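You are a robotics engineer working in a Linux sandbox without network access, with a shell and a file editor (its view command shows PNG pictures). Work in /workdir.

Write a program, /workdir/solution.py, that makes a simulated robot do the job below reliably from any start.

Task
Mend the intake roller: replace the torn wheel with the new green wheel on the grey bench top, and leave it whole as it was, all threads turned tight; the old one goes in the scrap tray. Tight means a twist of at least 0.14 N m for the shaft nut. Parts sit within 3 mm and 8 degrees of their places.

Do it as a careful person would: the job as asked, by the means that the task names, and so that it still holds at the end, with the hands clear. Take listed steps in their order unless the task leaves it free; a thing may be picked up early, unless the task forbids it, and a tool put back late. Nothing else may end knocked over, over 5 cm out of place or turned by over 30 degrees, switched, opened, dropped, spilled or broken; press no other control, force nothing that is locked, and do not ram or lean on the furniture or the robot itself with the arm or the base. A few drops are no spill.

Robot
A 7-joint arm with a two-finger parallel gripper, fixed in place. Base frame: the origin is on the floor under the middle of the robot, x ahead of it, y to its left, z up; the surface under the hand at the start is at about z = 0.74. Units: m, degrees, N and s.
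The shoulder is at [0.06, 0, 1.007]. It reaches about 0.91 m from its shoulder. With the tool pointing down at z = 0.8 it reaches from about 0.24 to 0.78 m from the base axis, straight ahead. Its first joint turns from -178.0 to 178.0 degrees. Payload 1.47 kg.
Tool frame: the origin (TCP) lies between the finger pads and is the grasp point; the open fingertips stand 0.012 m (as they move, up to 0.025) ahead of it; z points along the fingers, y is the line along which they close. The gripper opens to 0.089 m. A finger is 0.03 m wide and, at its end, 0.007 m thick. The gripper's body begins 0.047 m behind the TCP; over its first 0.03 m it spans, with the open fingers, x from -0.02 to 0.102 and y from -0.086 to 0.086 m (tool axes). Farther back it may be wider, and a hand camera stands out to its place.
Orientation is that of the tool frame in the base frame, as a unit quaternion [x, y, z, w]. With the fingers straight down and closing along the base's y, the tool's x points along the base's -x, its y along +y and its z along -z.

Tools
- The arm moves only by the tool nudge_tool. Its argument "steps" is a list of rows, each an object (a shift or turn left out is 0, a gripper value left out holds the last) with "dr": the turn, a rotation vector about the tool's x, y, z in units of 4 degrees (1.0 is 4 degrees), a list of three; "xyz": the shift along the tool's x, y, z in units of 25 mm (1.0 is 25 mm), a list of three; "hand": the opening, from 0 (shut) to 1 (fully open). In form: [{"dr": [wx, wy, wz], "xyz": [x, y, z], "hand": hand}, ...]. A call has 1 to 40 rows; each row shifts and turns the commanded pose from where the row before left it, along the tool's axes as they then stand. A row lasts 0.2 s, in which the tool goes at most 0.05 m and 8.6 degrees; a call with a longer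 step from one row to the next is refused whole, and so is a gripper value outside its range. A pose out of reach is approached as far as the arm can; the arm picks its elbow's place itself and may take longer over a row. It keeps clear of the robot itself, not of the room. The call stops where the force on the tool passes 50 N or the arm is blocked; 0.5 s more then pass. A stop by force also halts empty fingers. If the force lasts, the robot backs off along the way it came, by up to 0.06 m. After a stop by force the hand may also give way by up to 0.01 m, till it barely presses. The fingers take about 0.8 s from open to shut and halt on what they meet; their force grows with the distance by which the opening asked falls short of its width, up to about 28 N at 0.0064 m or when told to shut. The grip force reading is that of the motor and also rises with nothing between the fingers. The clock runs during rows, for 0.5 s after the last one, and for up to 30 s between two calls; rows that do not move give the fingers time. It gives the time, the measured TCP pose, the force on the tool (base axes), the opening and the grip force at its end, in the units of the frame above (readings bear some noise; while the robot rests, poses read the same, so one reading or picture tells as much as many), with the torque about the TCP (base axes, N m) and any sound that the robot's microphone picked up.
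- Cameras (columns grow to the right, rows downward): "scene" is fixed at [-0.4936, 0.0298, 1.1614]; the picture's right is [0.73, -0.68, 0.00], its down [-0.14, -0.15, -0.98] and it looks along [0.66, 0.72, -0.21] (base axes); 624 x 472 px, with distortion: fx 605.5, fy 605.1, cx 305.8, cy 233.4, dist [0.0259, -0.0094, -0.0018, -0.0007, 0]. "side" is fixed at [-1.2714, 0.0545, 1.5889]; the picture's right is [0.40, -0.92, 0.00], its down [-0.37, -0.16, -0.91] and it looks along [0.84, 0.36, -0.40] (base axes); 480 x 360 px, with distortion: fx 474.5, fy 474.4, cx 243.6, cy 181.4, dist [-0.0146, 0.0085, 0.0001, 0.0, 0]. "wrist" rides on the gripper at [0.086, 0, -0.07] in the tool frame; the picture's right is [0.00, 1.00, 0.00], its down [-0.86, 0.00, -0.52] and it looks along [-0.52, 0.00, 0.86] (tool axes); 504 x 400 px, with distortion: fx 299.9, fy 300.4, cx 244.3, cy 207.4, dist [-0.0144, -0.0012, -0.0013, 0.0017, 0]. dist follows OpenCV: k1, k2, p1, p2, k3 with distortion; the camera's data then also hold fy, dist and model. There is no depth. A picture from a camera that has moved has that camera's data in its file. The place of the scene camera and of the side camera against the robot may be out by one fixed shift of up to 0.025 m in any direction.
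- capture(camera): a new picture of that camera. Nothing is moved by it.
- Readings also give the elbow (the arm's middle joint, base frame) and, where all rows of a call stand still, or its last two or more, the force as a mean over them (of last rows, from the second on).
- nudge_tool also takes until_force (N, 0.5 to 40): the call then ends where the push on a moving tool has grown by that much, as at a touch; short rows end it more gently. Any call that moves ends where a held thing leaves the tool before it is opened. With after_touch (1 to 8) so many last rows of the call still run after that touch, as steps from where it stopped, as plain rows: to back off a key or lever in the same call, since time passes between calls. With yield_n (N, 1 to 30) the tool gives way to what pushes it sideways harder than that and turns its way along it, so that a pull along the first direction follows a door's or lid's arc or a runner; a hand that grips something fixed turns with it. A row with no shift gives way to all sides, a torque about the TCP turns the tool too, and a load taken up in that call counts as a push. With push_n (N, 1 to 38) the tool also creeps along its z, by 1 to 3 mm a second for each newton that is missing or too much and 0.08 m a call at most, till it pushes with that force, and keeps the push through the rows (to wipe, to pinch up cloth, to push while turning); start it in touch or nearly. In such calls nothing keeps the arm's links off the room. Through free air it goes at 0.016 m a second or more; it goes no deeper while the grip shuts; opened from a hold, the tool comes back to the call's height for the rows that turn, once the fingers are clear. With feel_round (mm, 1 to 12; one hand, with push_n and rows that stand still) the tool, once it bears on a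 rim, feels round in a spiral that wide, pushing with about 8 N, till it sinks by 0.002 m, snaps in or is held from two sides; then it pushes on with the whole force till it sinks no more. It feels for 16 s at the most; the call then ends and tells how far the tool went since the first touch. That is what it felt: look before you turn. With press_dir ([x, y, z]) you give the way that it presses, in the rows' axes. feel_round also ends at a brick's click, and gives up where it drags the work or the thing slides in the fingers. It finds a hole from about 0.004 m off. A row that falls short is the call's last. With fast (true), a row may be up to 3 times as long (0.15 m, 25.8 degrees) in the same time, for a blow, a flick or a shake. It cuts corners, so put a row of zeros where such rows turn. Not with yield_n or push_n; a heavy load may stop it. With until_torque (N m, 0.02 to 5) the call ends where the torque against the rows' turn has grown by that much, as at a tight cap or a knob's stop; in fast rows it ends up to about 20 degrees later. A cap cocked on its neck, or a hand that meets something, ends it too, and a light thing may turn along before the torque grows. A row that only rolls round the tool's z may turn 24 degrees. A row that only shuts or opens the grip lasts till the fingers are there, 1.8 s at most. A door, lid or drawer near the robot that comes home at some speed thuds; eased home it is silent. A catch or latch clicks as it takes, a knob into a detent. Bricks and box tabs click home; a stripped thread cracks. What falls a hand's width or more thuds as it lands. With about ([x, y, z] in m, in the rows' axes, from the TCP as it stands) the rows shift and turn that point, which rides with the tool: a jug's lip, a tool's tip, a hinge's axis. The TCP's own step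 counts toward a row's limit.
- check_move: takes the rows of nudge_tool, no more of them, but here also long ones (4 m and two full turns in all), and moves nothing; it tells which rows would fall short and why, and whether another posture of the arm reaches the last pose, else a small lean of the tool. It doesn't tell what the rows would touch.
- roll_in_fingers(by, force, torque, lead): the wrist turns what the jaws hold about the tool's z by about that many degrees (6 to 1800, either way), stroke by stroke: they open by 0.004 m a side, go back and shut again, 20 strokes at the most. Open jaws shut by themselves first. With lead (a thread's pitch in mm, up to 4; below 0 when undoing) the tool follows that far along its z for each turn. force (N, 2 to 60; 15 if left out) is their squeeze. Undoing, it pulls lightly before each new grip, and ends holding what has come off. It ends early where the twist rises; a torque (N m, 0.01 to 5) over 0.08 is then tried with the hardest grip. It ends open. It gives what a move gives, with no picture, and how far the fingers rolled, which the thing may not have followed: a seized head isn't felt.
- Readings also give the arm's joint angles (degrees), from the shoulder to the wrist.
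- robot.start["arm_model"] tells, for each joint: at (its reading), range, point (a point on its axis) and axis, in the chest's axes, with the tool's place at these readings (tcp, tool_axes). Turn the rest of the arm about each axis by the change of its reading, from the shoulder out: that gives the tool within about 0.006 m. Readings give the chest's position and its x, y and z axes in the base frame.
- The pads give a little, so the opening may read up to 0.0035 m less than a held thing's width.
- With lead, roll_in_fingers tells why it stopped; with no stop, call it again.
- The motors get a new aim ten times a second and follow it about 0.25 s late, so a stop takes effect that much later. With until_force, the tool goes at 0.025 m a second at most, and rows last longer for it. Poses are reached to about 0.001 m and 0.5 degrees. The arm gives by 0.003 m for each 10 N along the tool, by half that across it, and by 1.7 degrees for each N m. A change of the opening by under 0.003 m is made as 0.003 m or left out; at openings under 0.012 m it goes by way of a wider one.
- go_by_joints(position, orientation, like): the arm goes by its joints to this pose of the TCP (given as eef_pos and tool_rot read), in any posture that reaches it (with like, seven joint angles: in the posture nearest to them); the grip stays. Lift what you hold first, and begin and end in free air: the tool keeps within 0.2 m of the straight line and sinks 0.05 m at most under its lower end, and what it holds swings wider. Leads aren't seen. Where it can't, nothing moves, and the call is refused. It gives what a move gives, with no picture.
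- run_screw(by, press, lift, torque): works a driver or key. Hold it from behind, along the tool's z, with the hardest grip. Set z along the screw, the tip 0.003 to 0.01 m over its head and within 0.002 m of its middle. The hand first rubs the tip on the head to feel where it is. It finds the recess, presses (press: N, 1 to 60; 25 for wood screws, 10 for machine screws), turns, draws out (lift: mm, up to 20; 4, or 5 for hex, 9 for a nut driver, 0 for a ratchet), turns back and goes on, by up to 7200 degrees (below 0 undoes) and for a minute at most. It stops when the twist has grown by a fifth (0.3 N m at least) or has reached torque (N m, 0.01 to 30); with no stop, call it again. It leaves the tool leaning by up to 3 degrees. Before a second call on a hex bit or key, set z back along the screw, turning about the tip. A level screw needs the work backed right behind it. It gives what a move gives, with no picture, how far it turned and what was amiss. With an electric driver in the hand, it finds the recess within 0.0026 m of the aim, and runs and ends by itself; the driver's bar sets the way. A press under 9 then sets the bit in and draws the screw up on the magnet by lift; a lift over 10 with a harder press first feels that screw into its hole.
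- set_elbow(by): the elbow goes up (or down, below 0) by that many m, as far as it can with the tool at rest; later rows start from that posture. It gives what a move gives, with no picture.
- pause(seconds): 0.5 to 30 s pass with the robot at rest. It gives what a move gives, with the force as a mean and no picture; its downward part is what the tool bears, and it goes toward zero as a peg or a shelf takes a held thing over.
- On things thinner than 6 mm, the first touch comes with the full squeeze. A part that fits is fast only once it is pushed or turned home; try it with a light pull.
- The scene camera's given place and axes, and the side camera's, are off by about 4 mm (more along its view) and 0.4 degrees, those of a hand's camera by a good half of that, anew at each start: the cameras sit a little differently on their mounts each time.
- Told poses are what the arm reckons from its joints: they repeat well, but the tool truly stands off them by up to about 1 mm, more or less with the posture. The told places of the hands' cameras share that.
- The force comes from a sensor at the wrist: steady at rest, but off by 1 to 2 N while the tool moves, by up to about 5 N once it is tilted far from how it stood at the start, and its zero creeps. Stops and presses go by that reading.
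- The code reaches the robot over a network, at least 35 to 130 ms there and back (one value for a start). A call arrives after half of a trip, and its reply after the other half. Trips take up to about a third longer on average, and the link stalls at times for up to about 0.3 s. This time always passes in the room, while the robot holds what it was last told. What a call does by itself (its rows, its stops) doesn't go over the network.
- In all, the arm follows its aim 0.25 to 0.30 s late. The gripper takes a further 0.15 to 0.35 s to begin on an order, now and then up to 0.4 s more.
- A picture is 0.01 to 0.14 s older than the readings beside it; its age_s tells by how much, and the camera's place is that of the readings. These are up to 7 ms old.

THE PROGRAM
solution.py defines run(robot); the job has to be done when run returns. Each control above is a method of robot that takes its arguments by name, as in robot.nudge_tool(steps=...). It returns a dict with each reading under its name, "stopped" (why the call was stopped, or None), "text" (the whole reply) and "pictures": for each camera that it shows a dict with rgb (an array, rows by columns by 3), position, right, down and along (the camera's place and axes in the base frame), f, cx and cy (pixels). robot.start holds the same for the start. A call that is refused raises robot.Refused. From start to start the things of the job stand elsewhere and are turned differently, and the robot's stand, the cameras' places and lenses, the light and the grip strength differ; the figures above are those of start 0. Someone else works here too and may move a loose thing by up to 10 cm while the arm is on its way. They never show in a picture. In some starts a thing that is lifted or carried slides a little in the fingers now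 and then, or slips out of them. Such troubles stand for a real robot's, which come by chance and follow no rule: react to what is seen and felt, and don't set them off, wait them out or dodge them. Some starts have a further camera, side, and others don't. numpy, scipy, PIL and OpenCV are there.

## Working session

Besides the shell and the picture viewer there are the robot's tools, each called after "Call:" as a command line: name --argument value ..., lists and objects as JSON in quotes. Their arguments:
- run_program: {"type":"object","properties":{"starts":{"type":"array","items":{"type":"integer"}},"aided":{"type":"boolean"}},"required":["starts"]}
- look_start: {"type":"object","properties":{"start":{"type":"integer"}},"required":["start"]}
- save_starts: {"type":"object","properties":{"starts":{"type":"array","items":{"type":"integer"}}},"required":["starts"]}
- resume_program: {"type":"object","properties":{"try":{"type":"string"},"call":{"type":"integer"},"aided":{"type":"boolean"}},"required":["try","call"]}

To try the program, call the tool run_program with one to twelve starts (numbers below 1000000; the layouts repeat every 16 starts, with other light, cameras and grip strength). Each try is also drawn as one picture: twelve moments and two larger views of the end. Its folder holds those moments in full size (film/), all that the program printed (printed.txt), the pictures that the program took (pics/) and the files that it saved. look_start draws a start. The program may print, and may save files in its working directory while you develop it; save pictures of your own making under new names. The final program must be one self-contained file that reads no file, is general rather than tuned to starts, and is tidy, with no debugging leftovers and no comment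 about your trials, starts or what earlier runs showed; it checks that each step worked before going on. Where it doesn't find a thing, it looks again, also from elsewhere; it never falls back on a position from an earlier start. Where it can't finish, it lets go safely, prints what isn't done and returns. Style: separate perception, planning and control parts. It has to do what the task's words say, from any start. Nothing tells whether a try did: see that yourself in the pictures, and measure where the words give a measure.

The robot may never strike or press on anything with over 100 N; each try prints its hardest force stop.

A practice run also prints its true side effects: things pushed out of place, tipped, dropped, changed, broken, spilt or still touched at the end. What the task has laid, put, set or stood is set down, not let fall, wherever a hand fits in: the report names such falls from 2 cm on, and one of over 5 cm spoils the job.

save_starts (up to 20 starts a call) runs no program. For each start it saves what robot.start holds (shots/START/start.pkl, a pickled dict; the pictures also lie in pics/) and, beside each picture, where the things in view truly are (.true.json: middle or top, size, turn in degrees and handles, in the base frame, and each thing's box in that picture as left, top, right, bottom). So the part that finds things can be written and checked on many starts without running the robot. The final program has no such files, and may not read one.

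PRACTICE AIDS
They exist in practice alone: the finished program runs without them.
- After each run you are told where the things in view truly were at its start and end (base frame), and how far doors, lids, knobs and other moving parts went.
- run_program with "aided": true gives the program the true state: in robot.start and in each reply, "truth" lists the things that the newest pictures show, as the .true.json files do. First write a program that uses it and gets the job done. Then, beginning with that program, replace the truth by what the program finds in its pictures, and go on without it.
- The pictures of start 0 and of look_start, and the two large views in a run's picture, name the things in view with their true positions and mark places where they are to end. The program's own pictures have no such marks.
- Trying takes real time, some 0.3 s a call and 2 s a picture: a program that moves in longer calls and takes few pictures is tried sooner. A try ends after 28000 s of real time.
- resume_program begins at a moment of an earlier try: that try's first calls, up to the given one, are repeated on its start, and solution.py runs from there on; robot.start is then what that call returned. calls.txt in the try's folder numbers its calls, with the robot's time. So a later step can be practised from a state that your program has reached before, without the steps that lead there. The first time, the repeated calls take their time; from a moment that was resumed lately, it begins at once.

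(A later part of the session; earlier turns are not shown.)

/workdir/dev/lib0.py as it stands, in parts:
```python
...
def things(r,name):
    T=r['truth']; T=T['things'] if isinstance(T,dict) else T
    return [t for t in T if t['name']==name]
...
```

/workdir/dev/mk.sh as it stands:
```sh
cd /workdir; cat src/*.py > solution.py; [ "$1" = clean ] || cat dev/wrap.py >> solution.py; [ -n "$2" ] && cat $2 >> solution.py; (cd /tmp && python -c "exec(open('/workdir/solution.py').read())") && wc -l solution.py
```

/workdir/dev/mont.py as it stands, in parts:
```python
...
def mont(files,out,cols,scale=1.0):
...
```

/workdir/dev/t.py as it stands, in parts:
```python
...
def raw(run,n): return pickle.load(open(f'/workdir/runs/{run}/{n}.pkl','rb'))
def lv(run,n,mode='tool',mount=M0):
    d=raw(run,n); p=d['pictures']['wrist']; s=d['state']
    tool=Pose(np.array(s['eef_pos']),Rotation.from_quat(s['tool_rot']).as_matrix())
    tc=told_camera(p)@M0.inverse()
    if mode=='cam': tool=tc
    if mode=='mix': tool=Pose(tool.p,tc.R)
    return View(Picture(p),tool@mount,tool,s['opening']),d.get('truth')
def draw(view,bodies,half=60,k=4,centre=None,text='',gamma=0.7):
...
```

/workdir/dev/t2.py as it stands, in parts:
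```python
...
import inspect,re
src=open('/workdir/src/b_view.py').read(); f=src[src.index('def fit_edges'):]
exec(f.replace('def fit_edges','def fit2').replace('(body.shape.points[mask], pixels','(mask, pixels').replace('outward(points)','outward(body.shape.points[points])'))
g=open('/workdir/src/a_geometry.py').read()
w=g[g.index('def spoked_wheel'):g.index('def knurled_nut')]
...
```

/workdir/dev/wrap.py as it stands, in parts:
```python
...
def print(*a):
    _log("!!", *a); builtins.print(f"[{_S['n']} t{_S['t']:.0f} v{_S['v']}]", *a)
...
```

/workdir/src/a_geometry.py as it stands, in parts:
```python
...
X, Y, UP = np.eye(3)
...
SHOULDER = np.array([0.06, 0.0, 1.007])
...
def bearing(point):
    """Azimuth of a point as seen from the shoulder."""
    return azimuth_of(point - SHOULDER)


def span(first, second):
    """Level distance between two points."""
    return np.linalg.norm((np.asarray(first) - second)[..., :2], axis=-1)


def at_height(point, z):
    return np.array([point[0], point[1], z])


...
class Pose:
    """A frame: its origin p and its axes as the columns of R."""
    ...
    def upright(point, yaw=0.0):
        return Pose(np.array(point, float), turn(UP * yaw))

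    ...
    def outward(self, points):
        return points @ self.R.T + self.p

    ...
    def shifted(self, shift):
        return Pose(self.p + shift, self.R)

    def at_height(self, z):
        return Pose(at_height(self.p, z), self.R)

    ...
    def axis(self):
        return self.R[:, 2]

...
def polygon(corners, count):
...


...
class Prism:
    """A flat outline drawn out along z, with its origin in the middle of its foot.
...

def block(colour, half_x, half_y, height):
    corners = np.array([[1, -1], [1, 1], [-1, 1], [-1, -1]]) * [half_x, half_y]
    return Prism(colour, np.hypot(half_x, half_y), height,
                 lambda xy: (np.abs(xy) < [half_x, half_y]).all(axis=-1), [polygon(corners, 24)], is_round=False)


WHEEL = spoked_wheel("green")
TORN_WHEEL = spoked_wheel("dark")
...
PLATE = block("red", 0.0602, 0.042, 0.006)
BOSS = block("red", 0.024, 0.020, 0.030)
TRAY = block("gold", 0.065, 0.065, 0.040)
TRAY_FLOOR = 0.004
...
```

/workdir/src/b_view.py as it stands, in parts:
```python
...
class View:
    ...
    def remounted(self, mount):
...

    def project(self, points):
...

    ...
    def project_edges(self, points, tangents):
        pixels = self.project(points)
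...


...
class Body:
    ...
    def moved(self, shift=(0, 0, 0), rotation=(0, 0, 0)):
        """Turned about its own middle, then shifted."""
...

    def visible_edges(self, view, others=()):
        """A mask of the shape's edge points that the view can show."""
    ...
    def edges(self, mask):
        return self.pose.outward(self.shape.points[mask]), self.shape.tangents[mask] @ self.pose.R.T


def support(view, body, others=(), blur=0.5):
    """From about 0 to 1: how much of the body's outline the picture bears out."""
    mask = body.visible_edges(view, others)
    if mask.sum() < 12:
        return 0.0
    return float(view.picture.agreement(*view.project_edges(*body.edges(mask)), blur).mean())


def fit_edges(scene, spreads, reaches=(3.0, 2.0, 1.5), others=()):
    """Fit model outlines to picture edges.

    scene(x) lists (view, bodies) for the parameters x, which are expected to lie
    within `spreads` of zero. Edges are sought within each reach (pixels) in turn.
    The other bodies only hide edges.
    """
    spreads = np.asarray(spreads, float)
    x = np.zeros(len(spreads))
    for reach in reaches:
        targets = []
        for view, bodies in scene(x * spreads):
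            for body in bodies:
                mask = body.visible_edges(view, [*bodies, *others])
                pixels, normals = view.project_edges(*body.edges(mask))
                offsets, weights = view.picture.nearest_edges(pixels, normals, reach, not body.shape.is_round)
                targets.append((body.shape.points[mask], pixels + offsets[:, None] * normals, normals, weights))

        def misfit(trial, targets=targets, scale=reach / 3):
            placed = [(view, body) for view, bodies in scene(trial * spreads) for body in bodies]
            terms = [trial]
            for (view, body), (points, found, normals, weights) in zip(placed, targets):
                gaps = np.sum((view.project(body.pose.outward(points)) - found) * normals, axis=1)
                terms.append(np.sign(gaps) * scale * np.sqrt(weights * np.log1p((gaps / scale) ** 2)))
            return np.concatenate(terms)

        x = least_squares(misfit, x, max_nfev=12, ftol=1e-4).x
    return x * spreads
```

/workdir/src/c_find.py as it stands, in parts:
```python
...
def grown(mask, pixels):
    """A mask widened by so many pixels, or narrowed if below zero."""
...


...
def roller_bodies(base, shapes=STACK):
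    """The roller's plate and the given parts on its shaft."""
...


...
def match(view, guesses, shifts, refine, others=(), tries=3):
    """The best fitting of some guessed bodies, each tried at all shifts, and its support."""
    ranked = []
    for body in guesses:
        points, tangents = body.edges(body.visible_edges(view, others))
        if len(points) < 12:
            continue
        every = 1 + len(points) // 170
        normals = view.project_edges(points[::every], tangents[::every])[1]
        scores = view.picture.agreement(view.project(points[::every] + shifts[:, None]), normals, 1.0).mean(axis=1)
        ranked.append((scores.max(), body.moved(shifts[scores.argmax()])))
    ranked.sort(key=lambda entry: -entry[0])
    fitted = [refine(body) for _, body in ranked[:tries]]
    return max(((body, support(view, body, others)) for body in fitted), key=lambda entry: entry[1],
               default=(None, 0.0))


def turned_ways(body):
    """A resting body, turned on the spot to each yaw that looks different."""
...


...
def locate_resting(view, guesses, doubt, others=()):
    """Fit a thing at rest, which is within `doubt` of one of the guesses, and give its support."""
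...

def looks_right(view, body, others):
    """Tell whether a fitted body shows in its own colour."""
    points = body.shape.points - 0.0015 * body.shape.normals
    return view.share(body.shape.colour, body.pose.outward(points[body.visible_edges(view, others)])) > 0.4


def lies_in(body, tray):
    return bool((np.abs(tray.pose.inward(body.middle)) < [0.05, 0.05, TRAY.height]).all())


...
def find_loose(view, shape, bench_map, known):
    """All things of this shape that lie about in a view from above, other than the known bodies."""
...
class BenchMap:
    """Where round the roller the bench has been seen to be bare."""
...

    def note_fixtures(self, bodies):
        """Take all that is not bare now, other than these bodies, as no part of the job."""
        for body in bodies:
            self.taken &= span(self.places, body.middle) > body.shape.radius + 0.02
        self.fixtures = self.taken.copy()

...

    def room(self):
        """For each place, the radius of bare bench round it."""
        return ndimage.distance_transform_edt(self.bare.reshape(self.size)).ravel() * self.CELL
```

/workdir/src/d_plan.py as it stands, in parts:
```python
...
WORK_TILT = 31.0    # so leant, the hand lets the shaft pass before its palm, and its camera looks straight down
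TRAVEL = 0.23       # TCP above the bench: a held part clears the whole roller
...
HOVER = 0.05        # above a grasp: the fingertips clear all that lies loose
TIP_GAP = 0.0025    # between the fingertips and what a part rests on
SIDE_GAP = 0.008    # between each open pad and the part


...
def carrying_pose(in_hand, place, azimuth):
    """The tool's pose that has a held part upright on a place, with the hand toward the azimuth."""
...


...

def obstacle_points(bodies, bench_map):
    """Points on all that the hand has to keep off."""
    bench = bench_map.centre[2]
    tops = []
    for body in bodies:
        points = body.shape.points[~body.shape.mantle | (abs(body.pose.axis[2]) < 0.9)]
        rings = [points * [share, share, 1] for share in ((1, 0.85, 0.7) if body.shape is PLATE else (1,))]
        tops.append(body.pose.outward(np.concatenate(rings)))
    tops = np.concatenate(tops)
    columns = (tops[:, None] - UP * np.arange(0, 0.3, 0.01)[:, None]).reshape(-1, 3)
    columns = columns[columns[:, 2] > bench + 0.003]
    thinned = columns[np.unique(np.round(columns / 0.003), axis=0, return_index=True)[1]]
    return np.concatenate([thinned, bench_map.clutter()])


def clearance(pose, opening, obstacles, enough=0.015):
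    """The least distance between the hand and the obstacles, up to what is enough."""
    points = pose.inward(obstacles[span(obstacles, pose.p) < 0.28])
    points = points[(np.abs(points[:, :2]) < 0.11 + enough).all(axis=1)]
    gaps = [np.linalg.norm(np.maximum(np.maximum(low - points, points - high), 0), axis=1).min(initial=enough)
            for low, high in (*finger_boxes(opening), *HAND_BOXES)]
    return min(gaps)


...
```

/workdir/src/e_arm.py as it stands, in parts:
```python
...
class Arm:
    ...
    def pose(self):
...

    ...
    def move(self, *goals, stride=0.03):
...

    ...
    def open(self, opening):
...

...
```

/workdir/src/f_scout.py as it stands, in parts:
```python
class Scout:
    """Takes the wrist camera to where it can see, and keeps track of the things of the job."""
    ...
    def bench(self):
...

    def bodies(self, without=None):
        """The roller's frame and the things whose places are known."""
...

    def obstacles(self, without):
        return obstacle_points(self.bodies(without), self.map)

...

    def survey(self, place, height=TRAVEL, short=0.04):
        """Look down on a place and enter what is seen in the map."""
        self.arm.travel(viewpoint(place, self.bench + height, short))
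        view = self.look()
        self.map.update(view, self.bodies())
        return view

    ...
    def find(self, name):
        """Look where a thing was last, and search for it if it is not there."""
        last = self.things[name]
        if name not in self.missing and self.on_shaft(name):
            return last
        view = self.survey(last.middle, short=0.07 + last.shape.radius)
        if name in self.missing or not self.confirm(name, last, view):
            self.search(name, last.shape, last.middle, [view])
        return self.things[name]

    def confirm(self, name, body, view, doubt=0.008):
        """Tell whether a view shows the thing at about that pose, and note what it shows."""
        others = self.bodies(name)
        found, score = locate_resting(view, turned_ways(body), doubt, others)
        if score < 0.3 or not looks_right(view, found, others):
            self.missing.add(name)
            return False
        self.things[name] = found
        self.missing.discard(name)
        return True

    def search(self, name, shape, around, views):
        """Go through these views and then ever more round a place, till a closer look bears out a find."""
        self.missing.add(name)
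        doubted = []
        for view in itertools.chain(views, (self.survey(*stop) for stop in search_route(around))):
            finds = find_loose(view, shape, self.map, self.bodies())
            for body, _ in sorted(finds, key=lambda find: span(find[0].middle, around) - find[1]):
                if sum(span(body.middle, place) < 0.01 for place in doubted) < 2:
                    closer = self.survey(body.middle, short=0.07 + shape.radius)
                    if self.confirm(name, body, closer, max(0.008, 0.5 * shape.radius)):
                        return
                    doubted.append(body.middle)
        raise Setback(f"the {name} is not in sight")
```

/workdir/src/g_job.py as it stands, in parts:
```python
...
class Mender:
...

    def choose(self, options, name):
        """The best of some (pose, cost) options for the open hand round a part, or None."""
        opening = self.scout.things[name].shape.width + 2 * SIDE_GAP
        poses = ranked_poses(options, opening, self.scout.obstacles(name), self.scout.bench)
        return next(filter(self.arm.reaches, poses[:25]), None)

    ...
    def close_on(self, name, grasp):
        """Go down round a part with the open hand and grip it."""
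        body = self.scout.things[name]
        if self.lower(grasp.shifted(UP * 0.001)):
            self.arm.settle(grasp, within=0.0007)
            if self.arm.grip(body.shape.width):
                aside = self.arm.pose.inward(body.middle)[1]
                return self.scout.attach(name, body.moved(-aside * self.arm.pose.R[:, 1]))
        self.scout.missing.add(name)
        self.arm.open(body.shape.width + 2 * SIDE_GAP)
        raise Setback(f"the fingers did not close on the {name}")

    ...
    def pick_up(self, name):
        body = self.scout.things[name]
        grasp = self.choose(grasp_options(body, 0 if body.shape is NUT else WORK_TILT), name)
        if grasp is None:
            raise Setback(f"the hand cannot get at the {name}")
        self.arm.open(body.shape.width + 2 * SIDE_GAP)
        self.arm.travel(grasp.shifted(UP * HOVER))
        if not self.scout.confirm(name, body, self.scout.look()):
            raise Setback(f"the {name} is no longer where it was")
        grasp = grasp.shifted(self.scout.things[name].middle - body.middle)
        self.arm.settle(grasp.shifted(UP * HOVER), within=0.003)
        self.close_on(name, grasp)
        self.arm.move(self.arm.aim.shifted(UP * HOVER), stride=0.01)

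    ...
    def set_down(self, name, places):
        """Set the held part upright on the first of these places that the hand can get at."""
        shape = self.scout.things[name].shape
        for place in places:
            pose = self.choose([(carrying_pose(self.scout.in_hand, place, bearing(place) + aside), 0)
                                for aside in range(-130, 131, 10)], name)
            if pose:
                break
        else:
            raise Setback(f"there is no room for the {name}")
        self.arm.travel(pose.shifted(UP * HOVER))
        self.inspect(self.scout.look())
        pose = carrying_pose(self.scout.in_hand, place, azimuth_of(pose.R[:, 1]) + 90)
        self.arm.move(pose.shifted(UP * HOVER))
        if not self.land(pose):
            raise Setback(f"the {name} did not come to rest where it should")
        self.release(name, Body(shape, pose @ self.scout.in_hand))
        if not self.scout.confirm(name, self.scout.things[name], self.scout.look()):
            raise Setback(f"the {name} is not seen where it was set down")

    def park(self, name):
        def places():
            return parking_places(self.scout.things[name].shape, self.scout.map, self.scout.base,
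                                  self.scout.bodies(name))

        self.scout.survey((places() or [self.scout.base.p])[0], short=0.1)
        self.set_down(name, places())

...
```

```bash
cd /workdir && grep -v "^   #" runs/008_start0/log.txt | grep -v "regrip\|close_on" | head -120 | cut -c1-190
```

```text
> measure_roller
  VIEW v1
  VIEW v2
  VIEW v3
  VIEW v4
  VIEW v5
> take_stock
  VIEW v6
  VIEW v7
> search tray
  rest TRAY mid [353.9 671.9 760.5] yaw 84.3 tilt 0.0 s0.60 TRUE scrap tray d [ 0.9 -0.1  0.5] dyaw -29.7 tilt 0
  VIEW v8
> confirm tray
  rest TRAY mid [351.9 671.6 760.7] yaw 84.2 tilt 0.0 s0.61 TRUE scrap tray d [-1.1 -0.4  0.7] dyaw -29.8 tilt 0
< confirm True
> search new wheel
  rest WHEEL mid [163.2 619.1 751.6] yaw 48.9 tilt 0.0 s0.45 TRUE green wheel d [-0.8  0.1  0.6] dyaw 0.9 tilt 0
  VIEW v9
> confirm new wheel
  rest WHEEL mid [163.4 619.3 751.6] yaw 107.3 tilt 0.0 s0.56 TRUE green wheel d [-0.6  0.3  0.6] dyaw -0.7 tilt 0
< confirm True
> remove nut
> find nut
> take nut
> unscrew
> nut_is_caught
< nut_is_caught True
> nut_is_caught
< nut_is_caught True
> nut_is_caught
< nut_is_caught True
> nut_is_caught
< nut_is_caught False
> park nut
  VIEW v10
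> set_down nut
  VIEW v11
> inspect
  held NUT mid [116.4 509.2 795.1] yaw 115.2 tilt 0.6 s0.56 slid [-0.7  0.   2.5] [-0.   0.5 -0. ] TRUE shaft nut d [-0.6 -0.8  1.1] dyaw -18.8 tilt 1
< inspect True
> land
< land True
> release nut
  VIEW v12
> confirm nut
  rest NUT mid [116.7 510.2 748.1] yaw 115.1 tilt 0.0 s0.58 TRUE shaft nut d [-0.3  0.2  1.1] dyaw -18.9 tilt 0
< confirm True
> remove collar
> find collar
> take collar
> draw_off collar
> park collar
  VIEW v13
> set_down collar
  VIEW v14
> inspect
  held COLLAR mid [-52.5 534.2 796.5] yaw 9.7 tilt 0.4 s0.70 slid [-0.3 -0.  -0.1] [ 0.7 -0.2 -1.2] TRUE shaft collar d [-0.5 -0.8  0.5] dyaw 1.7 tilt 0
< inspect True
> land
< land True
> release collar
  VIEW v15
> confirm collar
  rest COLLAR mid [-52.8 535.1 746.6] yaw 10.5 tilt 0.0 s0.70 TRUE shaft collar d [ 0.2 -0.9  0.6] dyaw 2.5 tilt 0
< confirm True
> remove top wheel
> find top wheel
> take top wheel
> draw_off top wheel
> park top wheel
  VIEW v16
> set_down top wheel
  VIEW v17
> inspect
  held WHEEL mid [ -7.6 449.4 801.9] yaw 5.0 tilt 0.3 s0.62 slid [-0.3 -0.  -0.1] [-0.1  0.   0.1] TRUE green wheel d [-0.6 -0.6 -0.1] dyaw -0.0 tilt 0
< inspect True
> land
< land True
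> release top wheel
  VIEW v18
> confirm top wheel
  rest WHEEL mid [ -8.3 450.9 751.5] yaw 64.8 tilt 0.0 s0.63 TRUE green wheel d [-0.3 -0.1  0.5] dyaw -0.2 tilt 0
< confirm True
> remove upper spacer
> find upper spacer
> take upper spacer
> draw_off upper spacer
> park upper spacer
  VIEW v19
> set_down upper spacer
  VIEW v20
> inspect
  held SPACER mid [206.7 509.4 802. ] yaw -20.7 tilt 0.1 s0.58 slid [-0.7 -0.  -0.2] [-0.5  0.1  0.9] TRUE hex spacer d [-0.3 -0.6 -0. ] dyaw -0.7 tilt 0
< inspect True
> land
< land True
> release upper spacer
  VIEW v21
> confirm upper spacer
  rest SPACER mid [207.1 509.6 750.6] yaw -16.6 tilt 0.0 s0.65 TRUE hex spacer d [-0.9 -0.4  0.6] dyaw 3.4 tilt 0
< confirm True
> scrap middle wheel
> find middle wheel
> take middle wheel
> draw_off middle wheel
> find tray
  VIEW v22
> confirm tray
  rest TRAY mid [352.  671.8 760.9] yaw 84.3 tilt 0.0 s0.60 TRUE scrap tray d [-1.  -0.2  0.9] dyaw -29.7 tilt 0
< confirm True
> set_down middle wheel
  VIEW v23
> inspect
  held TORN_WHEEL mid [351.5 671.9 806.2] yaw -7.3 tilt 0.4 s0.56 slid [-0.2 -0.  -0.4] [-0.  -0.   0.1] TRUE torn wheel d [-0.5 -0.1  1.2] dyaw -0.3 tilt 0
< inspect True
> land
< land True
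> release middle wheel
  VIEW v24
> confirm middle wheel
```

```bash
cd /workdir && cat >> dev/t.py <<'EOF'
class FakeArm: load=1
def sv(run,n):
    """(view, scout) as they stood at a saved look"""
    d=raw(run,f'v{n}'); v,_=lv(run,f'v{n}',mount=Pose(*d['mount'])); S=Scout.__new__(Scout); S.arm=FakeArm(); S.arm.pose=v.tool
    S.mount=Pose(*d['mount']); S.base=d['base'] and Pose(*d['base']); S.things={k:Body(globals()[s],Pose(p,R)) for k,(s,p,R) in d['things'].items()}
    S.missing=d['missing']; S.held=d['held']; S.in_hand=d['in_hand'] and Pose(*d['in_hand']); S.truth=d['truth']
    if d['map']:
        S.map=BenchMap(S.base.p); S.map.bare,S.map.taken,S.map.fixtures=(np.unpackbits(x)[:len(S.map.places)]>0 for x in d['map'])
    return v,S
def full(run,n,k=1,bodies=True):
    v,S=sv(run,n); im=draw(v,S.bodies() if bodies and S.base else [],252,k,(252,252),f'{run} v{n}'); return im.crop((0,0,im.width,int(400*k)))
EOF
cat > dev/f.py <<'EOF'
exec(open('/workdir/dev/t.py').read())
# usage: f.py cols scale draw run:n,n,n ...
ims=[]
for a in sys.argv[4:]:
    r,ns=a.split(':'); r=os.path.basename(sorted(glob.glob(f'/workdir/runs/*{r}'))[-1])
    ims+=[full(r,int(n),float(sys.argv[2]),int(sys.argv[3])) for n in ns.split(',')]
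mont(ims,'/workdir/dev/z.png',int(sys.argv[1]))
EOF
python dev/f.py 3 0.9 1 008_start0:22,23,24 008_start13:22 008_start8:22,24
```

```text
(no output)
```

View /workdir/dev/z.png

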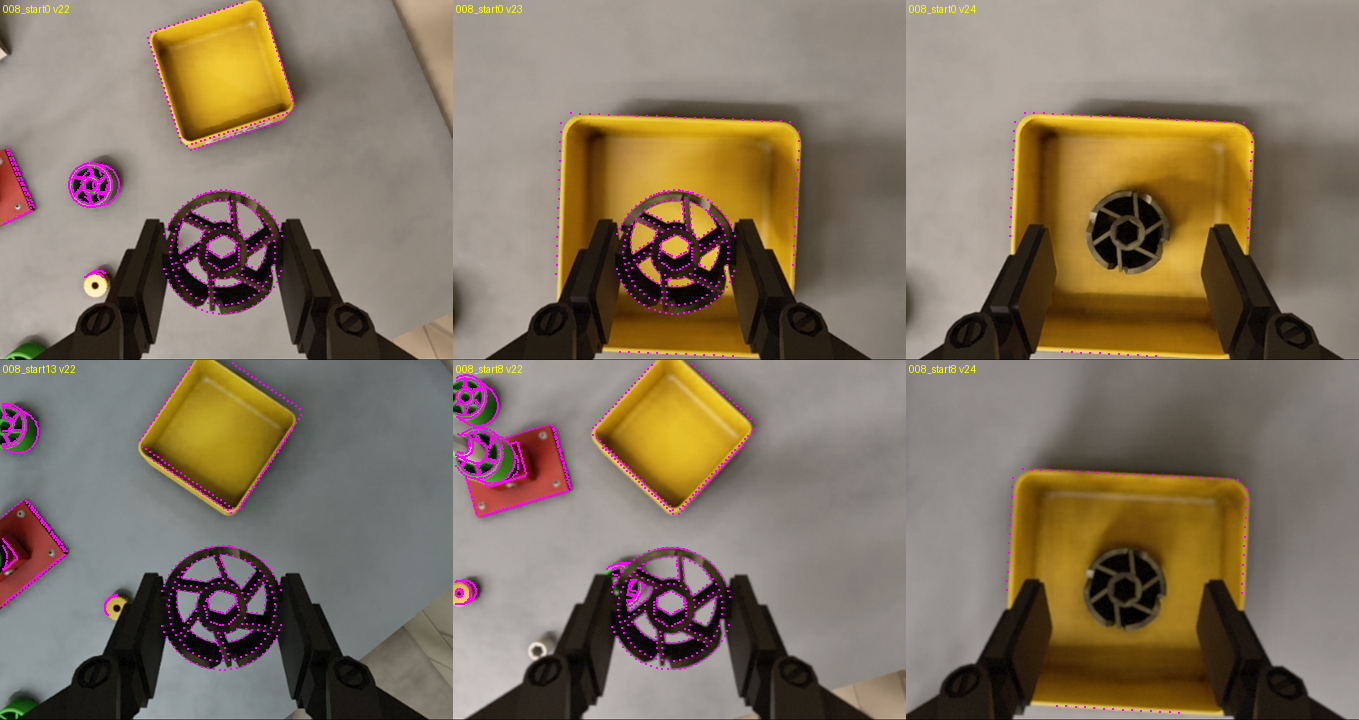

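```bash
cd /workdir && grep -h "TRAY" runs/008_start13/log.txt runs/008_start8/log.txt | cut -c1-150; cat > dev/t8.py <<'EOF'
exec(open('/workdir/dev/t.py').read())
ims=[]
for r,n in (('008_start13',22),('008_start13',8),('008_start8',22),('008_start8',6)):
    v,S=sv(r,n); t=[t for t in raw(r,'v22')['truth'] if t['name']=='scrap tray' and 'top' in t][0]
    ims.append(draw(v,[Body(TRAY,Pose.upright(at_height(t['top'],.74),t['yaw']))],100,2))
mont(ims,'/workdir/dev/z.png',4)
EOF
python dev/t8.py
```

```text
  rest TRAY mid [ 141.4 -727.7  759.8] yaw 62.5 tilt 0.0 s0.57 TRUE scrap tray d [-5.6 -9.7 -0.2] dyaw -0.5 tilt 0
  rest TRAY mid [ 143.3 -724.2  759.8] yaw 62.7 tilt 0.0 s0.64 TRUE scrap tray d [-3.7 -6.2 -0.2] dyaw -0.3 tilt 0
  rest TRAY mid [ 146.8 -718.1  759.7] yaw 62.6 tilt 0.0 s0.62 TRUE scrap tray d [-0.2 -0.1 -0.3] dyaw -0.4 tilt 0
  rest TRAY mid [ 146.8 -718.8  759.6] yaw 62.7 tilt 0.0 s0.61 TRUE scrap tray d [-0.2 -0.8 -0.4] dyaw -0.3 tilt 0
  rest TRAY mid [ 146.7 -718.9  759.5] yaw 62.5 tilt 0.0 s0.61 TRUE scrap tray d [-0.3 -0.9 -0.5] dyaw -0.5 tilt 0
  rest TRAY mid [ 146.8 -718.9  759.4] yaw 62.5 tilt 0.0 s0.61 TRUE scrap tray d [-0.2 -0.9 -0.6] dyaw -0.5 tilt 0
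  rest TRAY mid [ 146.7 -719.   759.4] yaw 62.5 tilt 0.0 s0.61 TRUE scrap tray d [-0.3 -1.  -0.6] dyaw -0.5 tilt 0
  rest TRAY mid [ 146.8 -719.   759.3] yaw 62.5 tilt 0.0 s0.61 TRUE scrap tray d [-0.2 -1.  -0.7] dyaw -0.5 tilt 0
  rest TRAY mid [627.6 297.8 759.2] yaw 76.7 tilt 0.0 s0.61 TRUE scrap tray d [22.6 -6.2 -0.8] dyaw 0.7 tilt 0
  rest TRAY mid [609.  303.6 759.1] yaw 76.1 tilt 0.0 s0.63 TRUE scrap tray d [ 4.  -0.4 -0.9] dyaw 0.1 tilt 0
  rest TRAY mid [605.3 304.5 759. ] yaw 76.4 tilt 0.0 s0.62 TRUE scrap tray d [ 0.3  0.5 -1. ] dyaw 0.4 tilt 0
```

View /workdir/dev/z.png

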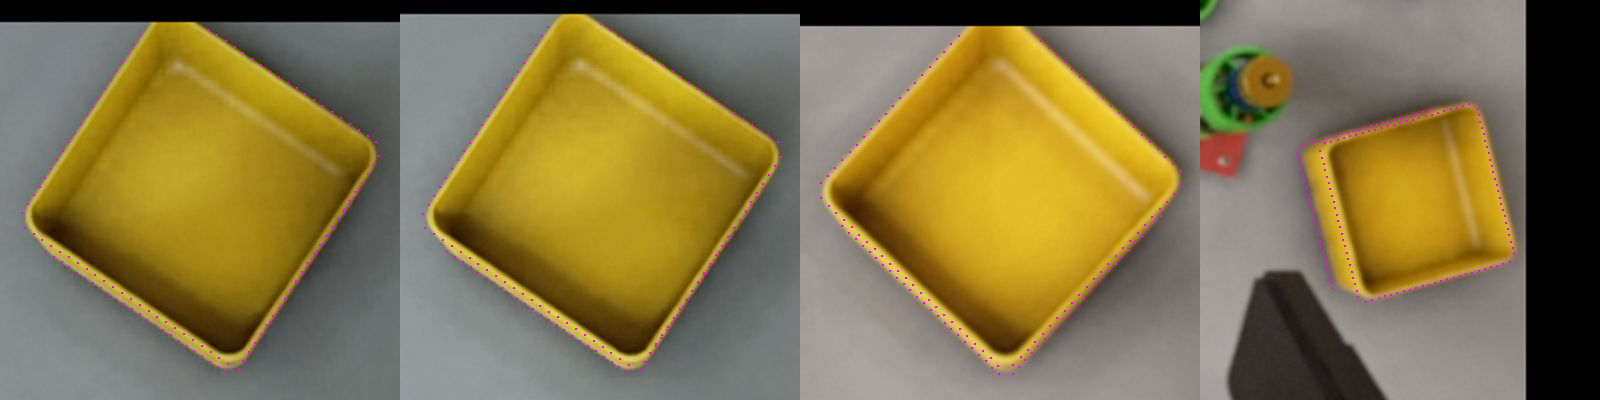

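```bash
cd /workdir && python - <<'EOF'
def sub(p,a,b):
    s=open(p).read(); assert s.count(a)==1,(p,a,s.count(a)); open(p,'w').write(s.replace(a,b))
open('dev/ed.py','w').write('''def sub(p,a,b):
    p='/workdir/src/'+p; s=open(p).read(); assert s.count(a)==1,(p,a,s.count(a)); open(p,'w').write(s.replace(a,b))
def cut(p,a,b,new):
    p='/workdir/src/'+p; s=open(p).read(); i=s.index(a); j=s.index(b,i) if b else len(s); open(p,'w').write(s[:i]+new+s[j:])
''')
exec(open('dev/ed.py').read())
cut('a_geometry.py','def block(','WHEEL = spoked','''def block(colour, half_x, half_y, height, wall=np.inf):
    def solid(xy):
        depth = ([half_x, half_y] - np.abs(xy)).min(axis=-1)
        return (depth > 0) & (depth < wall)

    corners = np.array([[1, -1], [1, 1], [-1, 1], [-1, -1]]) * [half_x, half_y]
    return Prism(colour, np.hypot(half_x, half_y), height, solid, [polygon(corners, 24)], is_round=False)


''')
sub('a_geometry.py','0.065, 0.065, 0.040)','0.065, 0.065, 0.040, wall=0.004)')
sub('b_view.py','''def support(view''','''    def skin(self, mask):
        """Points just inside these edges."""
        return self.pose.outward((self.shape.points - 0.0012 * self.shape.normals)[mask])


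def support(view''')
s=open('src/b_view.py').read().replace("self.pose.R.T\n\n\n    def skin","self.pose.R.T\n\n    def skin"); open('src/b_view.py','w').write(s)
cut('b_view.py','def support(view','def fit_edges','''def support(view, body, others=()):
    """From about 0 to 1: how much of the body's outline the picture bears out, in the right colour."""
    mask = body.visible_edges(view, others)
    if mask.sum() < 12:
        return 0.0
    agreement = view.picture.agreement(*view.project_edges(*body.edges(mask)), 0.5).mean()
    return float(agreement * colour_weight(view, body.shape, body.skin(mask)))


def colour_weight(view, shape, points):
    """Round parts have shaded bores, so less of their outline has to show their colour."""
    share = view.share(shape.colour, points)
    return np.minimum(share / 0.5, 1.0) if shape.is_round else share ** 2


''')
cut('c_find.py','''    for body in guesses:
        points''','    ranked.sort','''    for body in guesses:
        shown = np.flatnonzero(body.visible_edges(view, others))
        if len(shown) < 12:
            continue
        shown = shown[::1 + len(shown) // 170]
        points, tangents = body.edges(shown)
        normals = view.project_edges(points, tangents)[1]
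        scores = (view.picture.agreement(view.project(points + shifts[:, None]), normals, 1.0).mean(axis=1)
                  * colour_weight(view, body.shape, body.skin(shown[::3]) + shifts[:, None]))
        ranked.append((scores.max(), body.moved(shifts[scores.argmax()])))
''')
cut('c_find.py','def looks_right','def lies_in','')
cut('c_find.py','    def note_fixtures','    def room','''    def _apart_from(self, bodies):
        return np.all([span(self.places, body.middle) > body.shape.radius + 0.02 for body in bodies], axis=0)

    def note_fixtures(self, bodies):
        """Take all that is not bare now, other than these bodies, as no part of the job."""
        self.fixtures = self.taken & self._apart_from(bodies)

    def is_fixture(self, place):
        return self.fixtures[span(self.places, place) < 0.012].all()

    def clutter(self, bodies):
        """Points on whatever takes up the bench besides these bodies; it is taken to rise steeply from its rim."""
        other = self._apart_from(bodies) & ~self.bare
        taken = grown(grown((self.taken & other).reshape(self.size), -2), 2).ravel()
        depth = ndimage.distance_transform_edt(other.reshape(self.size)).ravel() * self.CELL
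        beyond_front_edge = span(self.places, SHOULDER) > 0.38
        return (self.places + UP * (0.02 + 2 * depth[:, None]))[taken & beyond_front_edge & (depth < 0.12)]

''')
sub('f_scout.py','''        others = self.bodies(name)
        found, score = locate_resting(view, turned_ways(body), doubt, others)
        if score < 0.3 or not looks_right(view, found, others):''','''        found, score = locate_resting(view, turned_ways(body), doubt, self.bodies(name))
        if score < 0.3:''')
sub('f_scout.py','obstacle_points(self.bodies(without), self.map)','np.concatenate([obstacle_points(self.bodies(without), self.bench), self.map.clutter(self.bodies())])')
sub('f_scout.py','self.survey(last.middle, short=0.07 + last.shape.radius)','self.survey(last.middle)')
sub('f_scout.py','self.survey(body.middle, short=0.07 + shape.radius)','self.survey(body.middle)')
sub('f_scout.py','height=TRAVEL, short=0.04','height=TRAVEL, short=0.1')
cut('d_plan.py','def obstacle_points','def clearance','''def obstacle_points(bodies, bench):
    """Points on the bodies' outlines, and straight below them down to the bench."""
    tops = []
    for body in bodies:
        points = body.shape.points[~body.shape.mantle | (abs(body.pose.axis[2]) < 0.9)]
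        scales = {PLATE: (1, 0.85, 0.7), TRAY: (1, 0.95)}.get(body.shape, (1,))
        tops += [body.pose.outward(points * [scale, scale, 1]) for scale in scales]
    columns = (np.concatenate(tops)[:, None] - UP * np.arange(0, 0.2, 0.01)[:, None]).reshape(-1, 3)
    columns = columns[columns[:, 2] > bench + 0.003]
    return columns[np.unique(np.round(columns / 0.003), axis=0, return_index=True)[1]]


''')
sub('d_plan.py','''SIDE_GAP = 0.008    # between each open pad and the part
''','''SIDE_GAP = 0.008    # between each open pad and a part that is to be taken
FREE_GAP = 0.004    # and one that has been let go
''')
sub('g_job.py','''    def choose(self, options, name):''','''    def choose(self, options, name, gap):''')
sub('g_job.py','''shape.width + 2 * SIDE_GAP
        poses''','''shape.width + 2 * gap
        poses''')
sub('g_job.py','else WORK_TILT), name)','else WORK_TILT), name, SIDE_GAP)')
sub('g_job.py','131, 10)], name)','131, 10)], name, FREE_GAP)')
sub('g_job.py','''        self.arm.open(body.shape.width + 2 * SIDE_GAP)
        self.arm.move(self.arm.aim.shifted(UP * HOVER), stride=0.01)''','''        self.arm.open(body.shape.width + 2 * FREE_GAP)
        self.arm.move(self.arm.aim.shifted(UP * HOVER), stride=0.01)''')
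sub('g_job.py','[0], short=0.1)','[0])')
EOF
cat > dev/t8.py <<'EOF'
exec(open('/workdir/dev/t.py').read())
for r in ('008_start13','008_start8','008_start0'):
    t=[t for t in raw(r,'v22')['truth'] if t['name']=='scrap tray' and 'top' in t][0]
    for n in (6,7,8,22):
        v,S=sv(r,n); print(r,n,[((b.pose.p-t['top'])[:2]*1000,round(s,2)) for b,s in find_loose(v,TRAY,S.map,S.bodies('tray'))])
    pl=S.things['tray'].pose.p+UP*TRAY_FLOOR; O=S.obstacles('middle wheel')
    print(np.array([clearance(carrying_pose(S.in_hand,pl,bearing(pl)+a),0.059,O)*1000 for a in range(-60,61,10)]))
    V=[sv(r,n)[0].remounted(S.mount) for n in (2,3,4,5)]; B=roller_bodies(S.base); print(np.array([[support(v,b,B) for v in V] for b in (B[0],B[-1])]))
    if r!='008_start13':
        v,S=sv(r,24); print(locate_resting(v,turned_ways(S.things['middle wheel']),0.008,S.bodies('middle wheel'))[1])
EOF
python dev/t8.py; sh dev/mk.sh; grep "^   #" runs/008_start0/log.txt | sed -n '30,42p;60,110p' | cut -c1-170
```

```text
008_start13 6 [(array([-5.12, -3.75]), 0.61)]
008_start13 7 [(array([-1.49, -1.95]), 0.46)]
008_start13 8 [(array([-0.57, -0.36]), 0.57)]
008_start13 22 [(array([-0.27, -0.23]), 0.55)]
[0.   0.   1.48 2.52 1.24 0.   0.   0.17 0.   0.   0.   1.48 2.52]
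[[0.73 0.74 0.68 0.71]
 [0.53 0.55 0.55 0.57]]
008_start8 6 [(array([ 5.29, -0.93]), 0.45)]
008_start8 7 []
008_start8 8 [(array([ 3.79, -0.37]), 0.44)]
008_start8 22 [(array([0.32, 0.47]), 0.52)]
[0.   1.11 2.71 0.   0.   0.   0.   0.   0.19 0.   1.11 2.71 0.  ]
[[0.63 0.72 0.58 0.61]
 [0.53 0.52 0.6  0.59]]
0.47542077477214906
008_start0 6 [(array([5.01, 3.32]), 0.48)]
008_start0 7 [(array([1.13, 0.02]), 0.36)]
008_start0 8 [(array([-0.03, 10.02]), 0.36)]
008_start0 22 [(array([ 0.07, 10.36]), 0.37)]
[0.   0.   0.   0.   0.   0.   0.   0.65 3.18 0.   0.   0.   0.  ]
[[0.63 0.77 0.64 0.64]
 [0.47 0.52 0.56 0.55]]
0.44240233258008954
1524 solution.py
   #39 t65.4 nudge n1 f5.0 [ 17.5 665.4 936.4] [-125.1   -0.1] F [0.1, 0.0, 0.5] Tz 0.0 op 38.0 0.1  {"joints allow a turn about the tool's z of": [60.0, -320.0]}
   #40 t66.3 nudge n1 [ 17.6 665.5 935.2] [-125.1   -0.1] F [0.1, 0.0, -0.2] Tz 0.0 op 38.0 0.1  {"joints allow a turn about the tool's z of": [60.0, -320.0]}
   #41 t67.6 nudge n1 [ 17.4 665.2 935.1] [-125.1   -0.1] F [0.1, 0.3, 0.3] Tz -0.03 op 28.0 27.9  {"joints allow a turn about the tool's z of": [60.0, -320.0]}
   #42 t70.8 nudge n13 [ 17.5 665.3 936.2] [124.9  -0.1] F [-0.1, 0.3, 0.4] Tz 0.01 op 28.0 28.0  {"joints allow a turn about the tool's z of": [310.0, -70.0]}
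   #43 t72.1 nudge n1 [ 17.6 665.3 936.2] [125.   -0.1] F [0.3, 0.1, 0.4] Tz -0.01 op 38.0 0.1  {"joints allow a turn about the tool's z of": [310.0, -70.0]}
   #44 t75.5 nudge n13 [ 16.9 664.8 936.4] [-125.    -0.3] F [0.4, 0.0, 0.5] Tz 0.0 op 38.0 0.1  {"joints allow a turn about the tool's z of": [60.0, -320.0]}
   #45 t76.3 nudge n1 f5.0 [ 17.  665.  937.2] [-124.9   -0.3] F [0.7, 0.2, 0.4] Tz 0.0 op 38.0 0.2  {"joints allow a turn about the tool's z of": [60.0, -320.0]}
   #46 t77.2 nudge n1 [ 17.2 665.1 936.1] [-124.9   -0.3] F [1.0, 0.1, 0.3] Tz 0.01 op 38.0 0.1  {"joints allow a turn about the tool's z of": [60.0, -320.0]}
   #47 t78.5 nudge n1 [ 17.3 665.1 936.1] [-124.8   -0.3] F [0.3, 0.5, 0.6] Tz 0.02 op 27.6 27.8  {"joints allow a turn about the tool's z of": [60.0, -320.0]}
   #48 t81.7 nudge n13 [ 17.7 665.1 937.2] [125.3  -0.1] F [0.1, 0.6, 0.3] Tz -0.03 op 27.6 27.6  {"joints allow a turn about the tool's z of": [310.0, -70.0]}
   #49 t83.0 nudge n1 [ 17.7 665.1 937.2] [125.3  -0.1] F [-0.1, 0.3, 0.2] Tz 0.0 op 38.0 0.0  {"joints allow a turn about the tool's z of": [310.0, -70.0]}
   #50 t86.2 nudge n13 [ 17.3 665.  937.9] [-125.1   -0.3] F [0.5, -0.1, 0.6] Tz 0.0 op 38.0 0.0  {"joints allow a turn about the tool's z of": [60.0, -320.0]}
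   #51 t87.1 nudge n1 f5.0 [ 17.5 664.9 938.6] [-124.9   -0.3] F [0.3, 0.2, 0.3] Tz 0.0 op 38.0 0.1  {"joints allow a turn about the tool's z of": [60.0, -320.0]}
   #69 t120.0 pause n0 [ 17.9 665.1 939.5] [125.2   0. ] F [0.3, 0.8, 0.7] Tz 0.01 op 27.6 28.0  
   #70 t121.6 nudge n1 [ 17.6 664.9 939.4] [125.1   0. ] F [0.4, 0.1, 0.7] Tz 0.0 op 38.0 0.0  {"joints allow a turn about the tool's z of": [310.0, -70.0]}
   #71 t124.9 nudge n13 [ 16.4 665.  939.3] [-125.2   -0.2] F [0.6, -0.1, 0.2] Tz -0.01 op 38.0 0.0  {"joints allow a turn about the tool's z of": [60.0, -320.0]}
   #72 t125.8 nudge n1 f5.0 [ 16.9 665.  940.4] [-124.9   -0. ] F [0.8, 0.3, 0.7] Tz 0.0 op 38.0 0.0  {"joints allow a turn about the tool's z of": [60.0, -320.0]}
   #73 t126.6 nudge n1 [ 17.  665.  939.3] [-124.8   -0. ] F [0.6, 0.1, 0.6] Tz 0.0 op 38.0 0.1  {"joints allow a turn about the tool's z of": [60.0, -320.0]}
   #74 t128.1 nudge n1 [ 16.9 665.  939.3] [-124.8    0. ] F [0.1, 0.3, 0.4] Tz 0.0 op 28.0 27.4  {"joints allow a turn about the tool's z of": [60.0, -320.0]}
   #75 t131.4 nudge n13 [ 17.9 665.3 940.3] [125.   -0.1] F [2.2, 3.1, 0.2] Tz -0.03 op 28.0 28.0  {"joints allow a turn about the tool's z of": [310.0, -70.0]}
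   #76 t132.9 nudge n5 f4 [ 17.9 665.3 940.3] [125.   -0.3] F [2.1, 2.6, 0.3] Tz -0.01 op 28.0 28.1 row 4: the force on the tool changed by as much as was asked; th {"joi
   #77 t134.1 pause n0 [ 17.9 665.3 940.3] [125.   -0.3] F [1.8, 2.8, 0.2] Tz -0.01 op 28.0 28.0  
   #78 t135.3 nudge n1 [ 17.1 664.4 940.4] [125.   -0.3] F [0.3, 0.1, 0.8] Tz 0.0 op 38.0 0.1  {"joints allow a turn about the tool's z of": [310.0, -70.0]}
   #79 t138.6 nudge n13 [ 17.8 665.1 941.1] [-125.1   -0.3] F [0.3, -0.1, 0.2] Tz 0.0 op 38.0 0.1  {"joints allow a turn about the tool's z of": [60.0, -320.0]}
   #80 t139.5 nudge n1 f5.0 [ 16.8 664.6 941.2] [-125.2   -0.3] F [0.5, 0.4, 0.6] Tz 0.0 op 38.0 0.1  {"joints allow a turn about the tool's z of": [60.0, -320.0]}
   #81 t140.3 nudge n1 [ 16.7 664.5 940. ] [-125.2   -0.3] F [0.5, 0.3, 0.5] Tz 0.0 op 38.0 0.0  {"joints allow a turn about the tool's z of": [60.0, -320.0]}
   #82 t141.2 nudge n1 [ 17.3 664.8 939.8] [-125.1   -0.4] F [-0.1, -0.2, 0.4] Tz 0.0 op 38.0 0.1  {"joints allow a turn about the tool's z of": [60.0, -320.0]}
   #83 t142.8 nudge n1 [ 17.3 664.7 939.9] [-125.1   -0.4] F [0.0, -1.0, 0.6] Tz -0.03 op 28.0 27.5  {"joints allow a turn about the tool's z of": [60.0, -320.0]}
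   #84 t146.1 nudge n13 [ 17.8 665.  940.8] [125.    0.2] F [-0.1, 0.0, 0.1] Tz 0.01 op 28.0 28.2  {"joints allow a turn about the tool's z of": [310.0, -70.0]}
   #85 t147.7 nudge n5 f4 [ 17.8 665.  940.8] [125.    0.3] F [-0.1, -1.1, 0.5] Tz 0.02 op 28.0 28.3 row 5: the force on the tool changed by as much as was asked; th {"jo
   #86 t148.9 pause n0 [ 17.8 665.  940.8] [125.    0.3] F [-0.1, -0.3, 0.7] Tz 0.02 op 28.0 27.9  
   #87 t150.1 nudge n1 [ 17.8 665.1 940.9] [125.    0.2] F [0.0, -0.1, 0.6] Tz 0.0 op 38.0 0.0  {"joints allow a turn about the tool's z of": [310.0, -70.0]}
   #88 t153.4 nudge n13 [ 17.4 665.2 941.2] [-125.2   -0.3] F [0.5, 0.1, 0.6] Tz 0.01 op 38.0 0.1  {"joints allow a turn about the tool's z of": [60.0, -320.0]}
   #89 t154.5 nudge n1 f5.0 [ 17.4 665.3 942.4] [-125.1   -0.2] F [0.7, 0.0, 0.9] Tz -0.01 op 37.6 0.1  {"joints allow a turn about the tool's z of": [60.0, -320.0]}
   #90 t155.4 nudge n1 [ 16.7 665.3 941.1] [-125.2   -0.1] F [0.3, -0.1, 0.5] Tz 0.0 op 38.0 0.1  {"joints allow a turn about the tool's z of": [60.0, -320.0]}
   #91 t156.2 nudge n1 [ 17.3 664.3 941. ] [-125.1   -0.2] F [0.1, -0.1, 0.2] Tz 0.0 op 38.0 0.1  {"joints allow a turn about the tool's z of": [60.0, -320.0]}
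   #92 t157.7 nudge n1 [ 17.4 664.6 941. ] [-125.    -0.2] F [0.8, 1.4, 0.0] Tz 0.02 op 27.6 28.1  {"joints allow a turn about the tool's z of": [60.0, -320.0]}
   #93 t161.0 nudge n13 [ 16.8 664.6 941.9] [125.3  -0.1] F [0.8, 0.5, 1.0] Tz 0.0 op 27.6 27.8  {"joints allow a turn about the tool's z of": [310.0, -70.0]}
   #94 t162.7 nudge n5 f4 [ 17.1 664.4 947.1] [125.1  -0.3] F [0.2, 0.2, -0.2] Tz 0.0 op 27.6 27.8  {"joints allow a turn about the tool's z of": [310.0, -70.0]}
   #95 t163.7 nudge n1 [ 17.6 664.1 971.1] [125.1  -0.2] F [0.4, 0.0, 0.1] Tz 0.0 op 27.6 28.3  {"joints allow a turn about the tool's z of": [300.0, -60.0]}
   #96 t168.4 nudge n20 [106.9 410.  969.9] [ 0.3 31.1] F [0.6, 0.2, -0.6] Tz 0.05 op 27.6 28.3  {"joints allow a turn about the tool's z of": [60.0, -220.0]}
   #97 t169.5 pause n0 [106.8 410.2 969.8] [ 0.3 31.1] F [0.7, 0.0, -0.4] Tz 0.05 op 27.6 28.0  
   #100 t171.8 nudge n5 [118.2 509.4 970.4] [0.2 0.2] F [0.3, 0.2, -0.4] Tz 0.01 op 27.6 27.9  {"joints allow a turn about the tool's z of": [170.0, -220.0]}
   #101 t173.7 nudge n6 [116.3 510.3 818.2] [-0.  -0.1] F [0.3, -0.2, 0.1] Tz 0.02 op 27.6 28.5  {"joints allow a turn about the tool's z of": [170.0, -220.0]}
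   #102 t174.8 pause n0 [116.7 510.1 818.4] [ 0.  -0.2] F [0.6, -0.3, 0.1] Tz 0.0 op 27.6 28.1  
   #104 t176.1 nudge n1 [117.6 511.  820.3] [ 0.1 -0.2] F [0.4, 0.2, 0.0] Tz 0.0 op 27.6 27.8  {"joints allow a turn about the tool's z of": [170.0, -220.0]}
   #105 t179.3 nudge n12 f5.0 [116.8 510.2 776.1] [ 0.  -0.2] F [-0.1, 0.0, 0.3] Tz 0.0 op 27.6 28.2  {"joints allow a turn about the tool's z of": [210.0, -220.0]}
   #106 t181.5 nudge n9 f3.5 [117.1 510.8 771.5] [ 0.1 -0.3] F [0.1, 0.2, 0.6] Tz 0.0 op 27.6 27.9 row 7: the force on the tool changed by as much as was asked; th {"join
   #107 t182.7 pause n0 [117.  510.8 771.5] [ 0.  -0.3] F [0.4, 0.1, 0.3] Tz 0.0 op 27.6 27.7  
   #108 t184.1 nudge n1 [117.1 510.9 771.5] [ 0.  -0.6] F [0.4, 0.3, 0.4] Tz 0.0 op 44.0 0.1  {"joints allow a turn about the tool's z of": [210.0, -220.0]}
   #109 t186.0 nudge n6 [116.9 510.7 821.4] [ 0.  -0.4] F [0.1, -0.1, 0.9] Tz 0.01 op 44.0 0.0  {"joints allow a turn about the tool's z of": [170.0, -220.0]}
   #110 t187.2 pause n0 [116.7 510.7 821.2] [ 0.  -0.6] F [0.4, 0.1, 0.5] Tz 0.0 op 44.0 0.1  
   #112 t188.3 nudge n1 [116.7 510.7 821.2] [ 0.  -0.6] F [0.4, -0.2, 0.7] Tz 0.0 op 44.0 0.1  {"joints allow a turn about the tool's z of": [170.0, -220.0]}
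   #113 t190.0 nudge n5 [117.2 511.9 970.9] [ 0.1 -0.4] F [0.3, 0.0, 0.6] Tz 0.0 op 44.0 0.0  {"joints allow a turn about the tool's z of": [170.0, -210.0]}
   #114 t191.9 nudge n6 [ 17.6 660.7 969.8] [-0.1 30.8] F [-0.2, 0.4, 0.6] Tz -0.02 op 44.0 0.0  {"joints allow a turn about the tool's z of": [200.0, -210.0]}
   #115 t195.0 nudge n12 f5.0 [ 17.3 659.6 922.7] [ 0.  30.8] F [0.3, 0.2, 0.3] Tz 0.02 op 44.0 0.0  {"joints allow a turn about the tool's z of": [210.0, -220.0]}
   #116 t195.9 nudge n1 [ 17.5 659.6 924.3] [ 0.  30.8] F [0.0, 0.0, 0.5] Tz -0.01 op 44.0 0.1  {"joints allow a turn about the tool's z of": [210.0, -220.0]}
   #117 t196.8 nudge n1 [ 18.2 659.  923.1] [ 0.1 30.8] F [0.1, 0.1, 0.1] Tz -0.01 op 44.0 0.1  {"joints allow a turn about the tool's z of": [210.0, -220.0]}
   #118 t198.3 nudge n1 [ 17.9 659.1 923.4] [ 0.1 30.8] F [-0.2, 0.1, 0.4] Tz 0.02 op 28.0 28.1  {"joints allow a turn about the tool's z of": [210.0, -220.0]}
   #119 t200.1 nudge n6 f12 [ 17.5 659.3 949.6] [-0.  30.8] F [1.0, 0.5, -0.1] Tz 0.08 op 28.0 28.3  {"joints allow a turn about the tool's z of": [210.0, -210.0]}
   #120 t201.0 nudge n1 [ 18.9 659.3 970. ] [ 0.1 30.8] F [0.6, 0.4, 0.1] Tz 0.04 op 28.0 28.1  {"joints allow a turn about the tool's z of": [200.0, -210.0]}
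   #121 t203.3 nudge n8 [-31.5 437.3 970.8] [ 0.1 30.9] F [0.5, -0.1, 0.4] Tz 0.01 op 28.0 27.9  {"joints allow a turn about the tool's z of": [170.0, -220.0]}
   #122 t204.4 pause n0 [-31.6 437.6 971.6] [ 0.1 30.9] F [0.2, -0.3, 0.1] Tz -0.01 op 28.0 28.5  
   #125 t206.5 nudge n4 [-51.5 529.7 971.2] [ 0.1 30.8] F [0.1, -0.1, 0.3] Tz 0.0 op 28.0 28.2  {"joints allow a turn about the tool's z of": [170.0, -220.0]}
```

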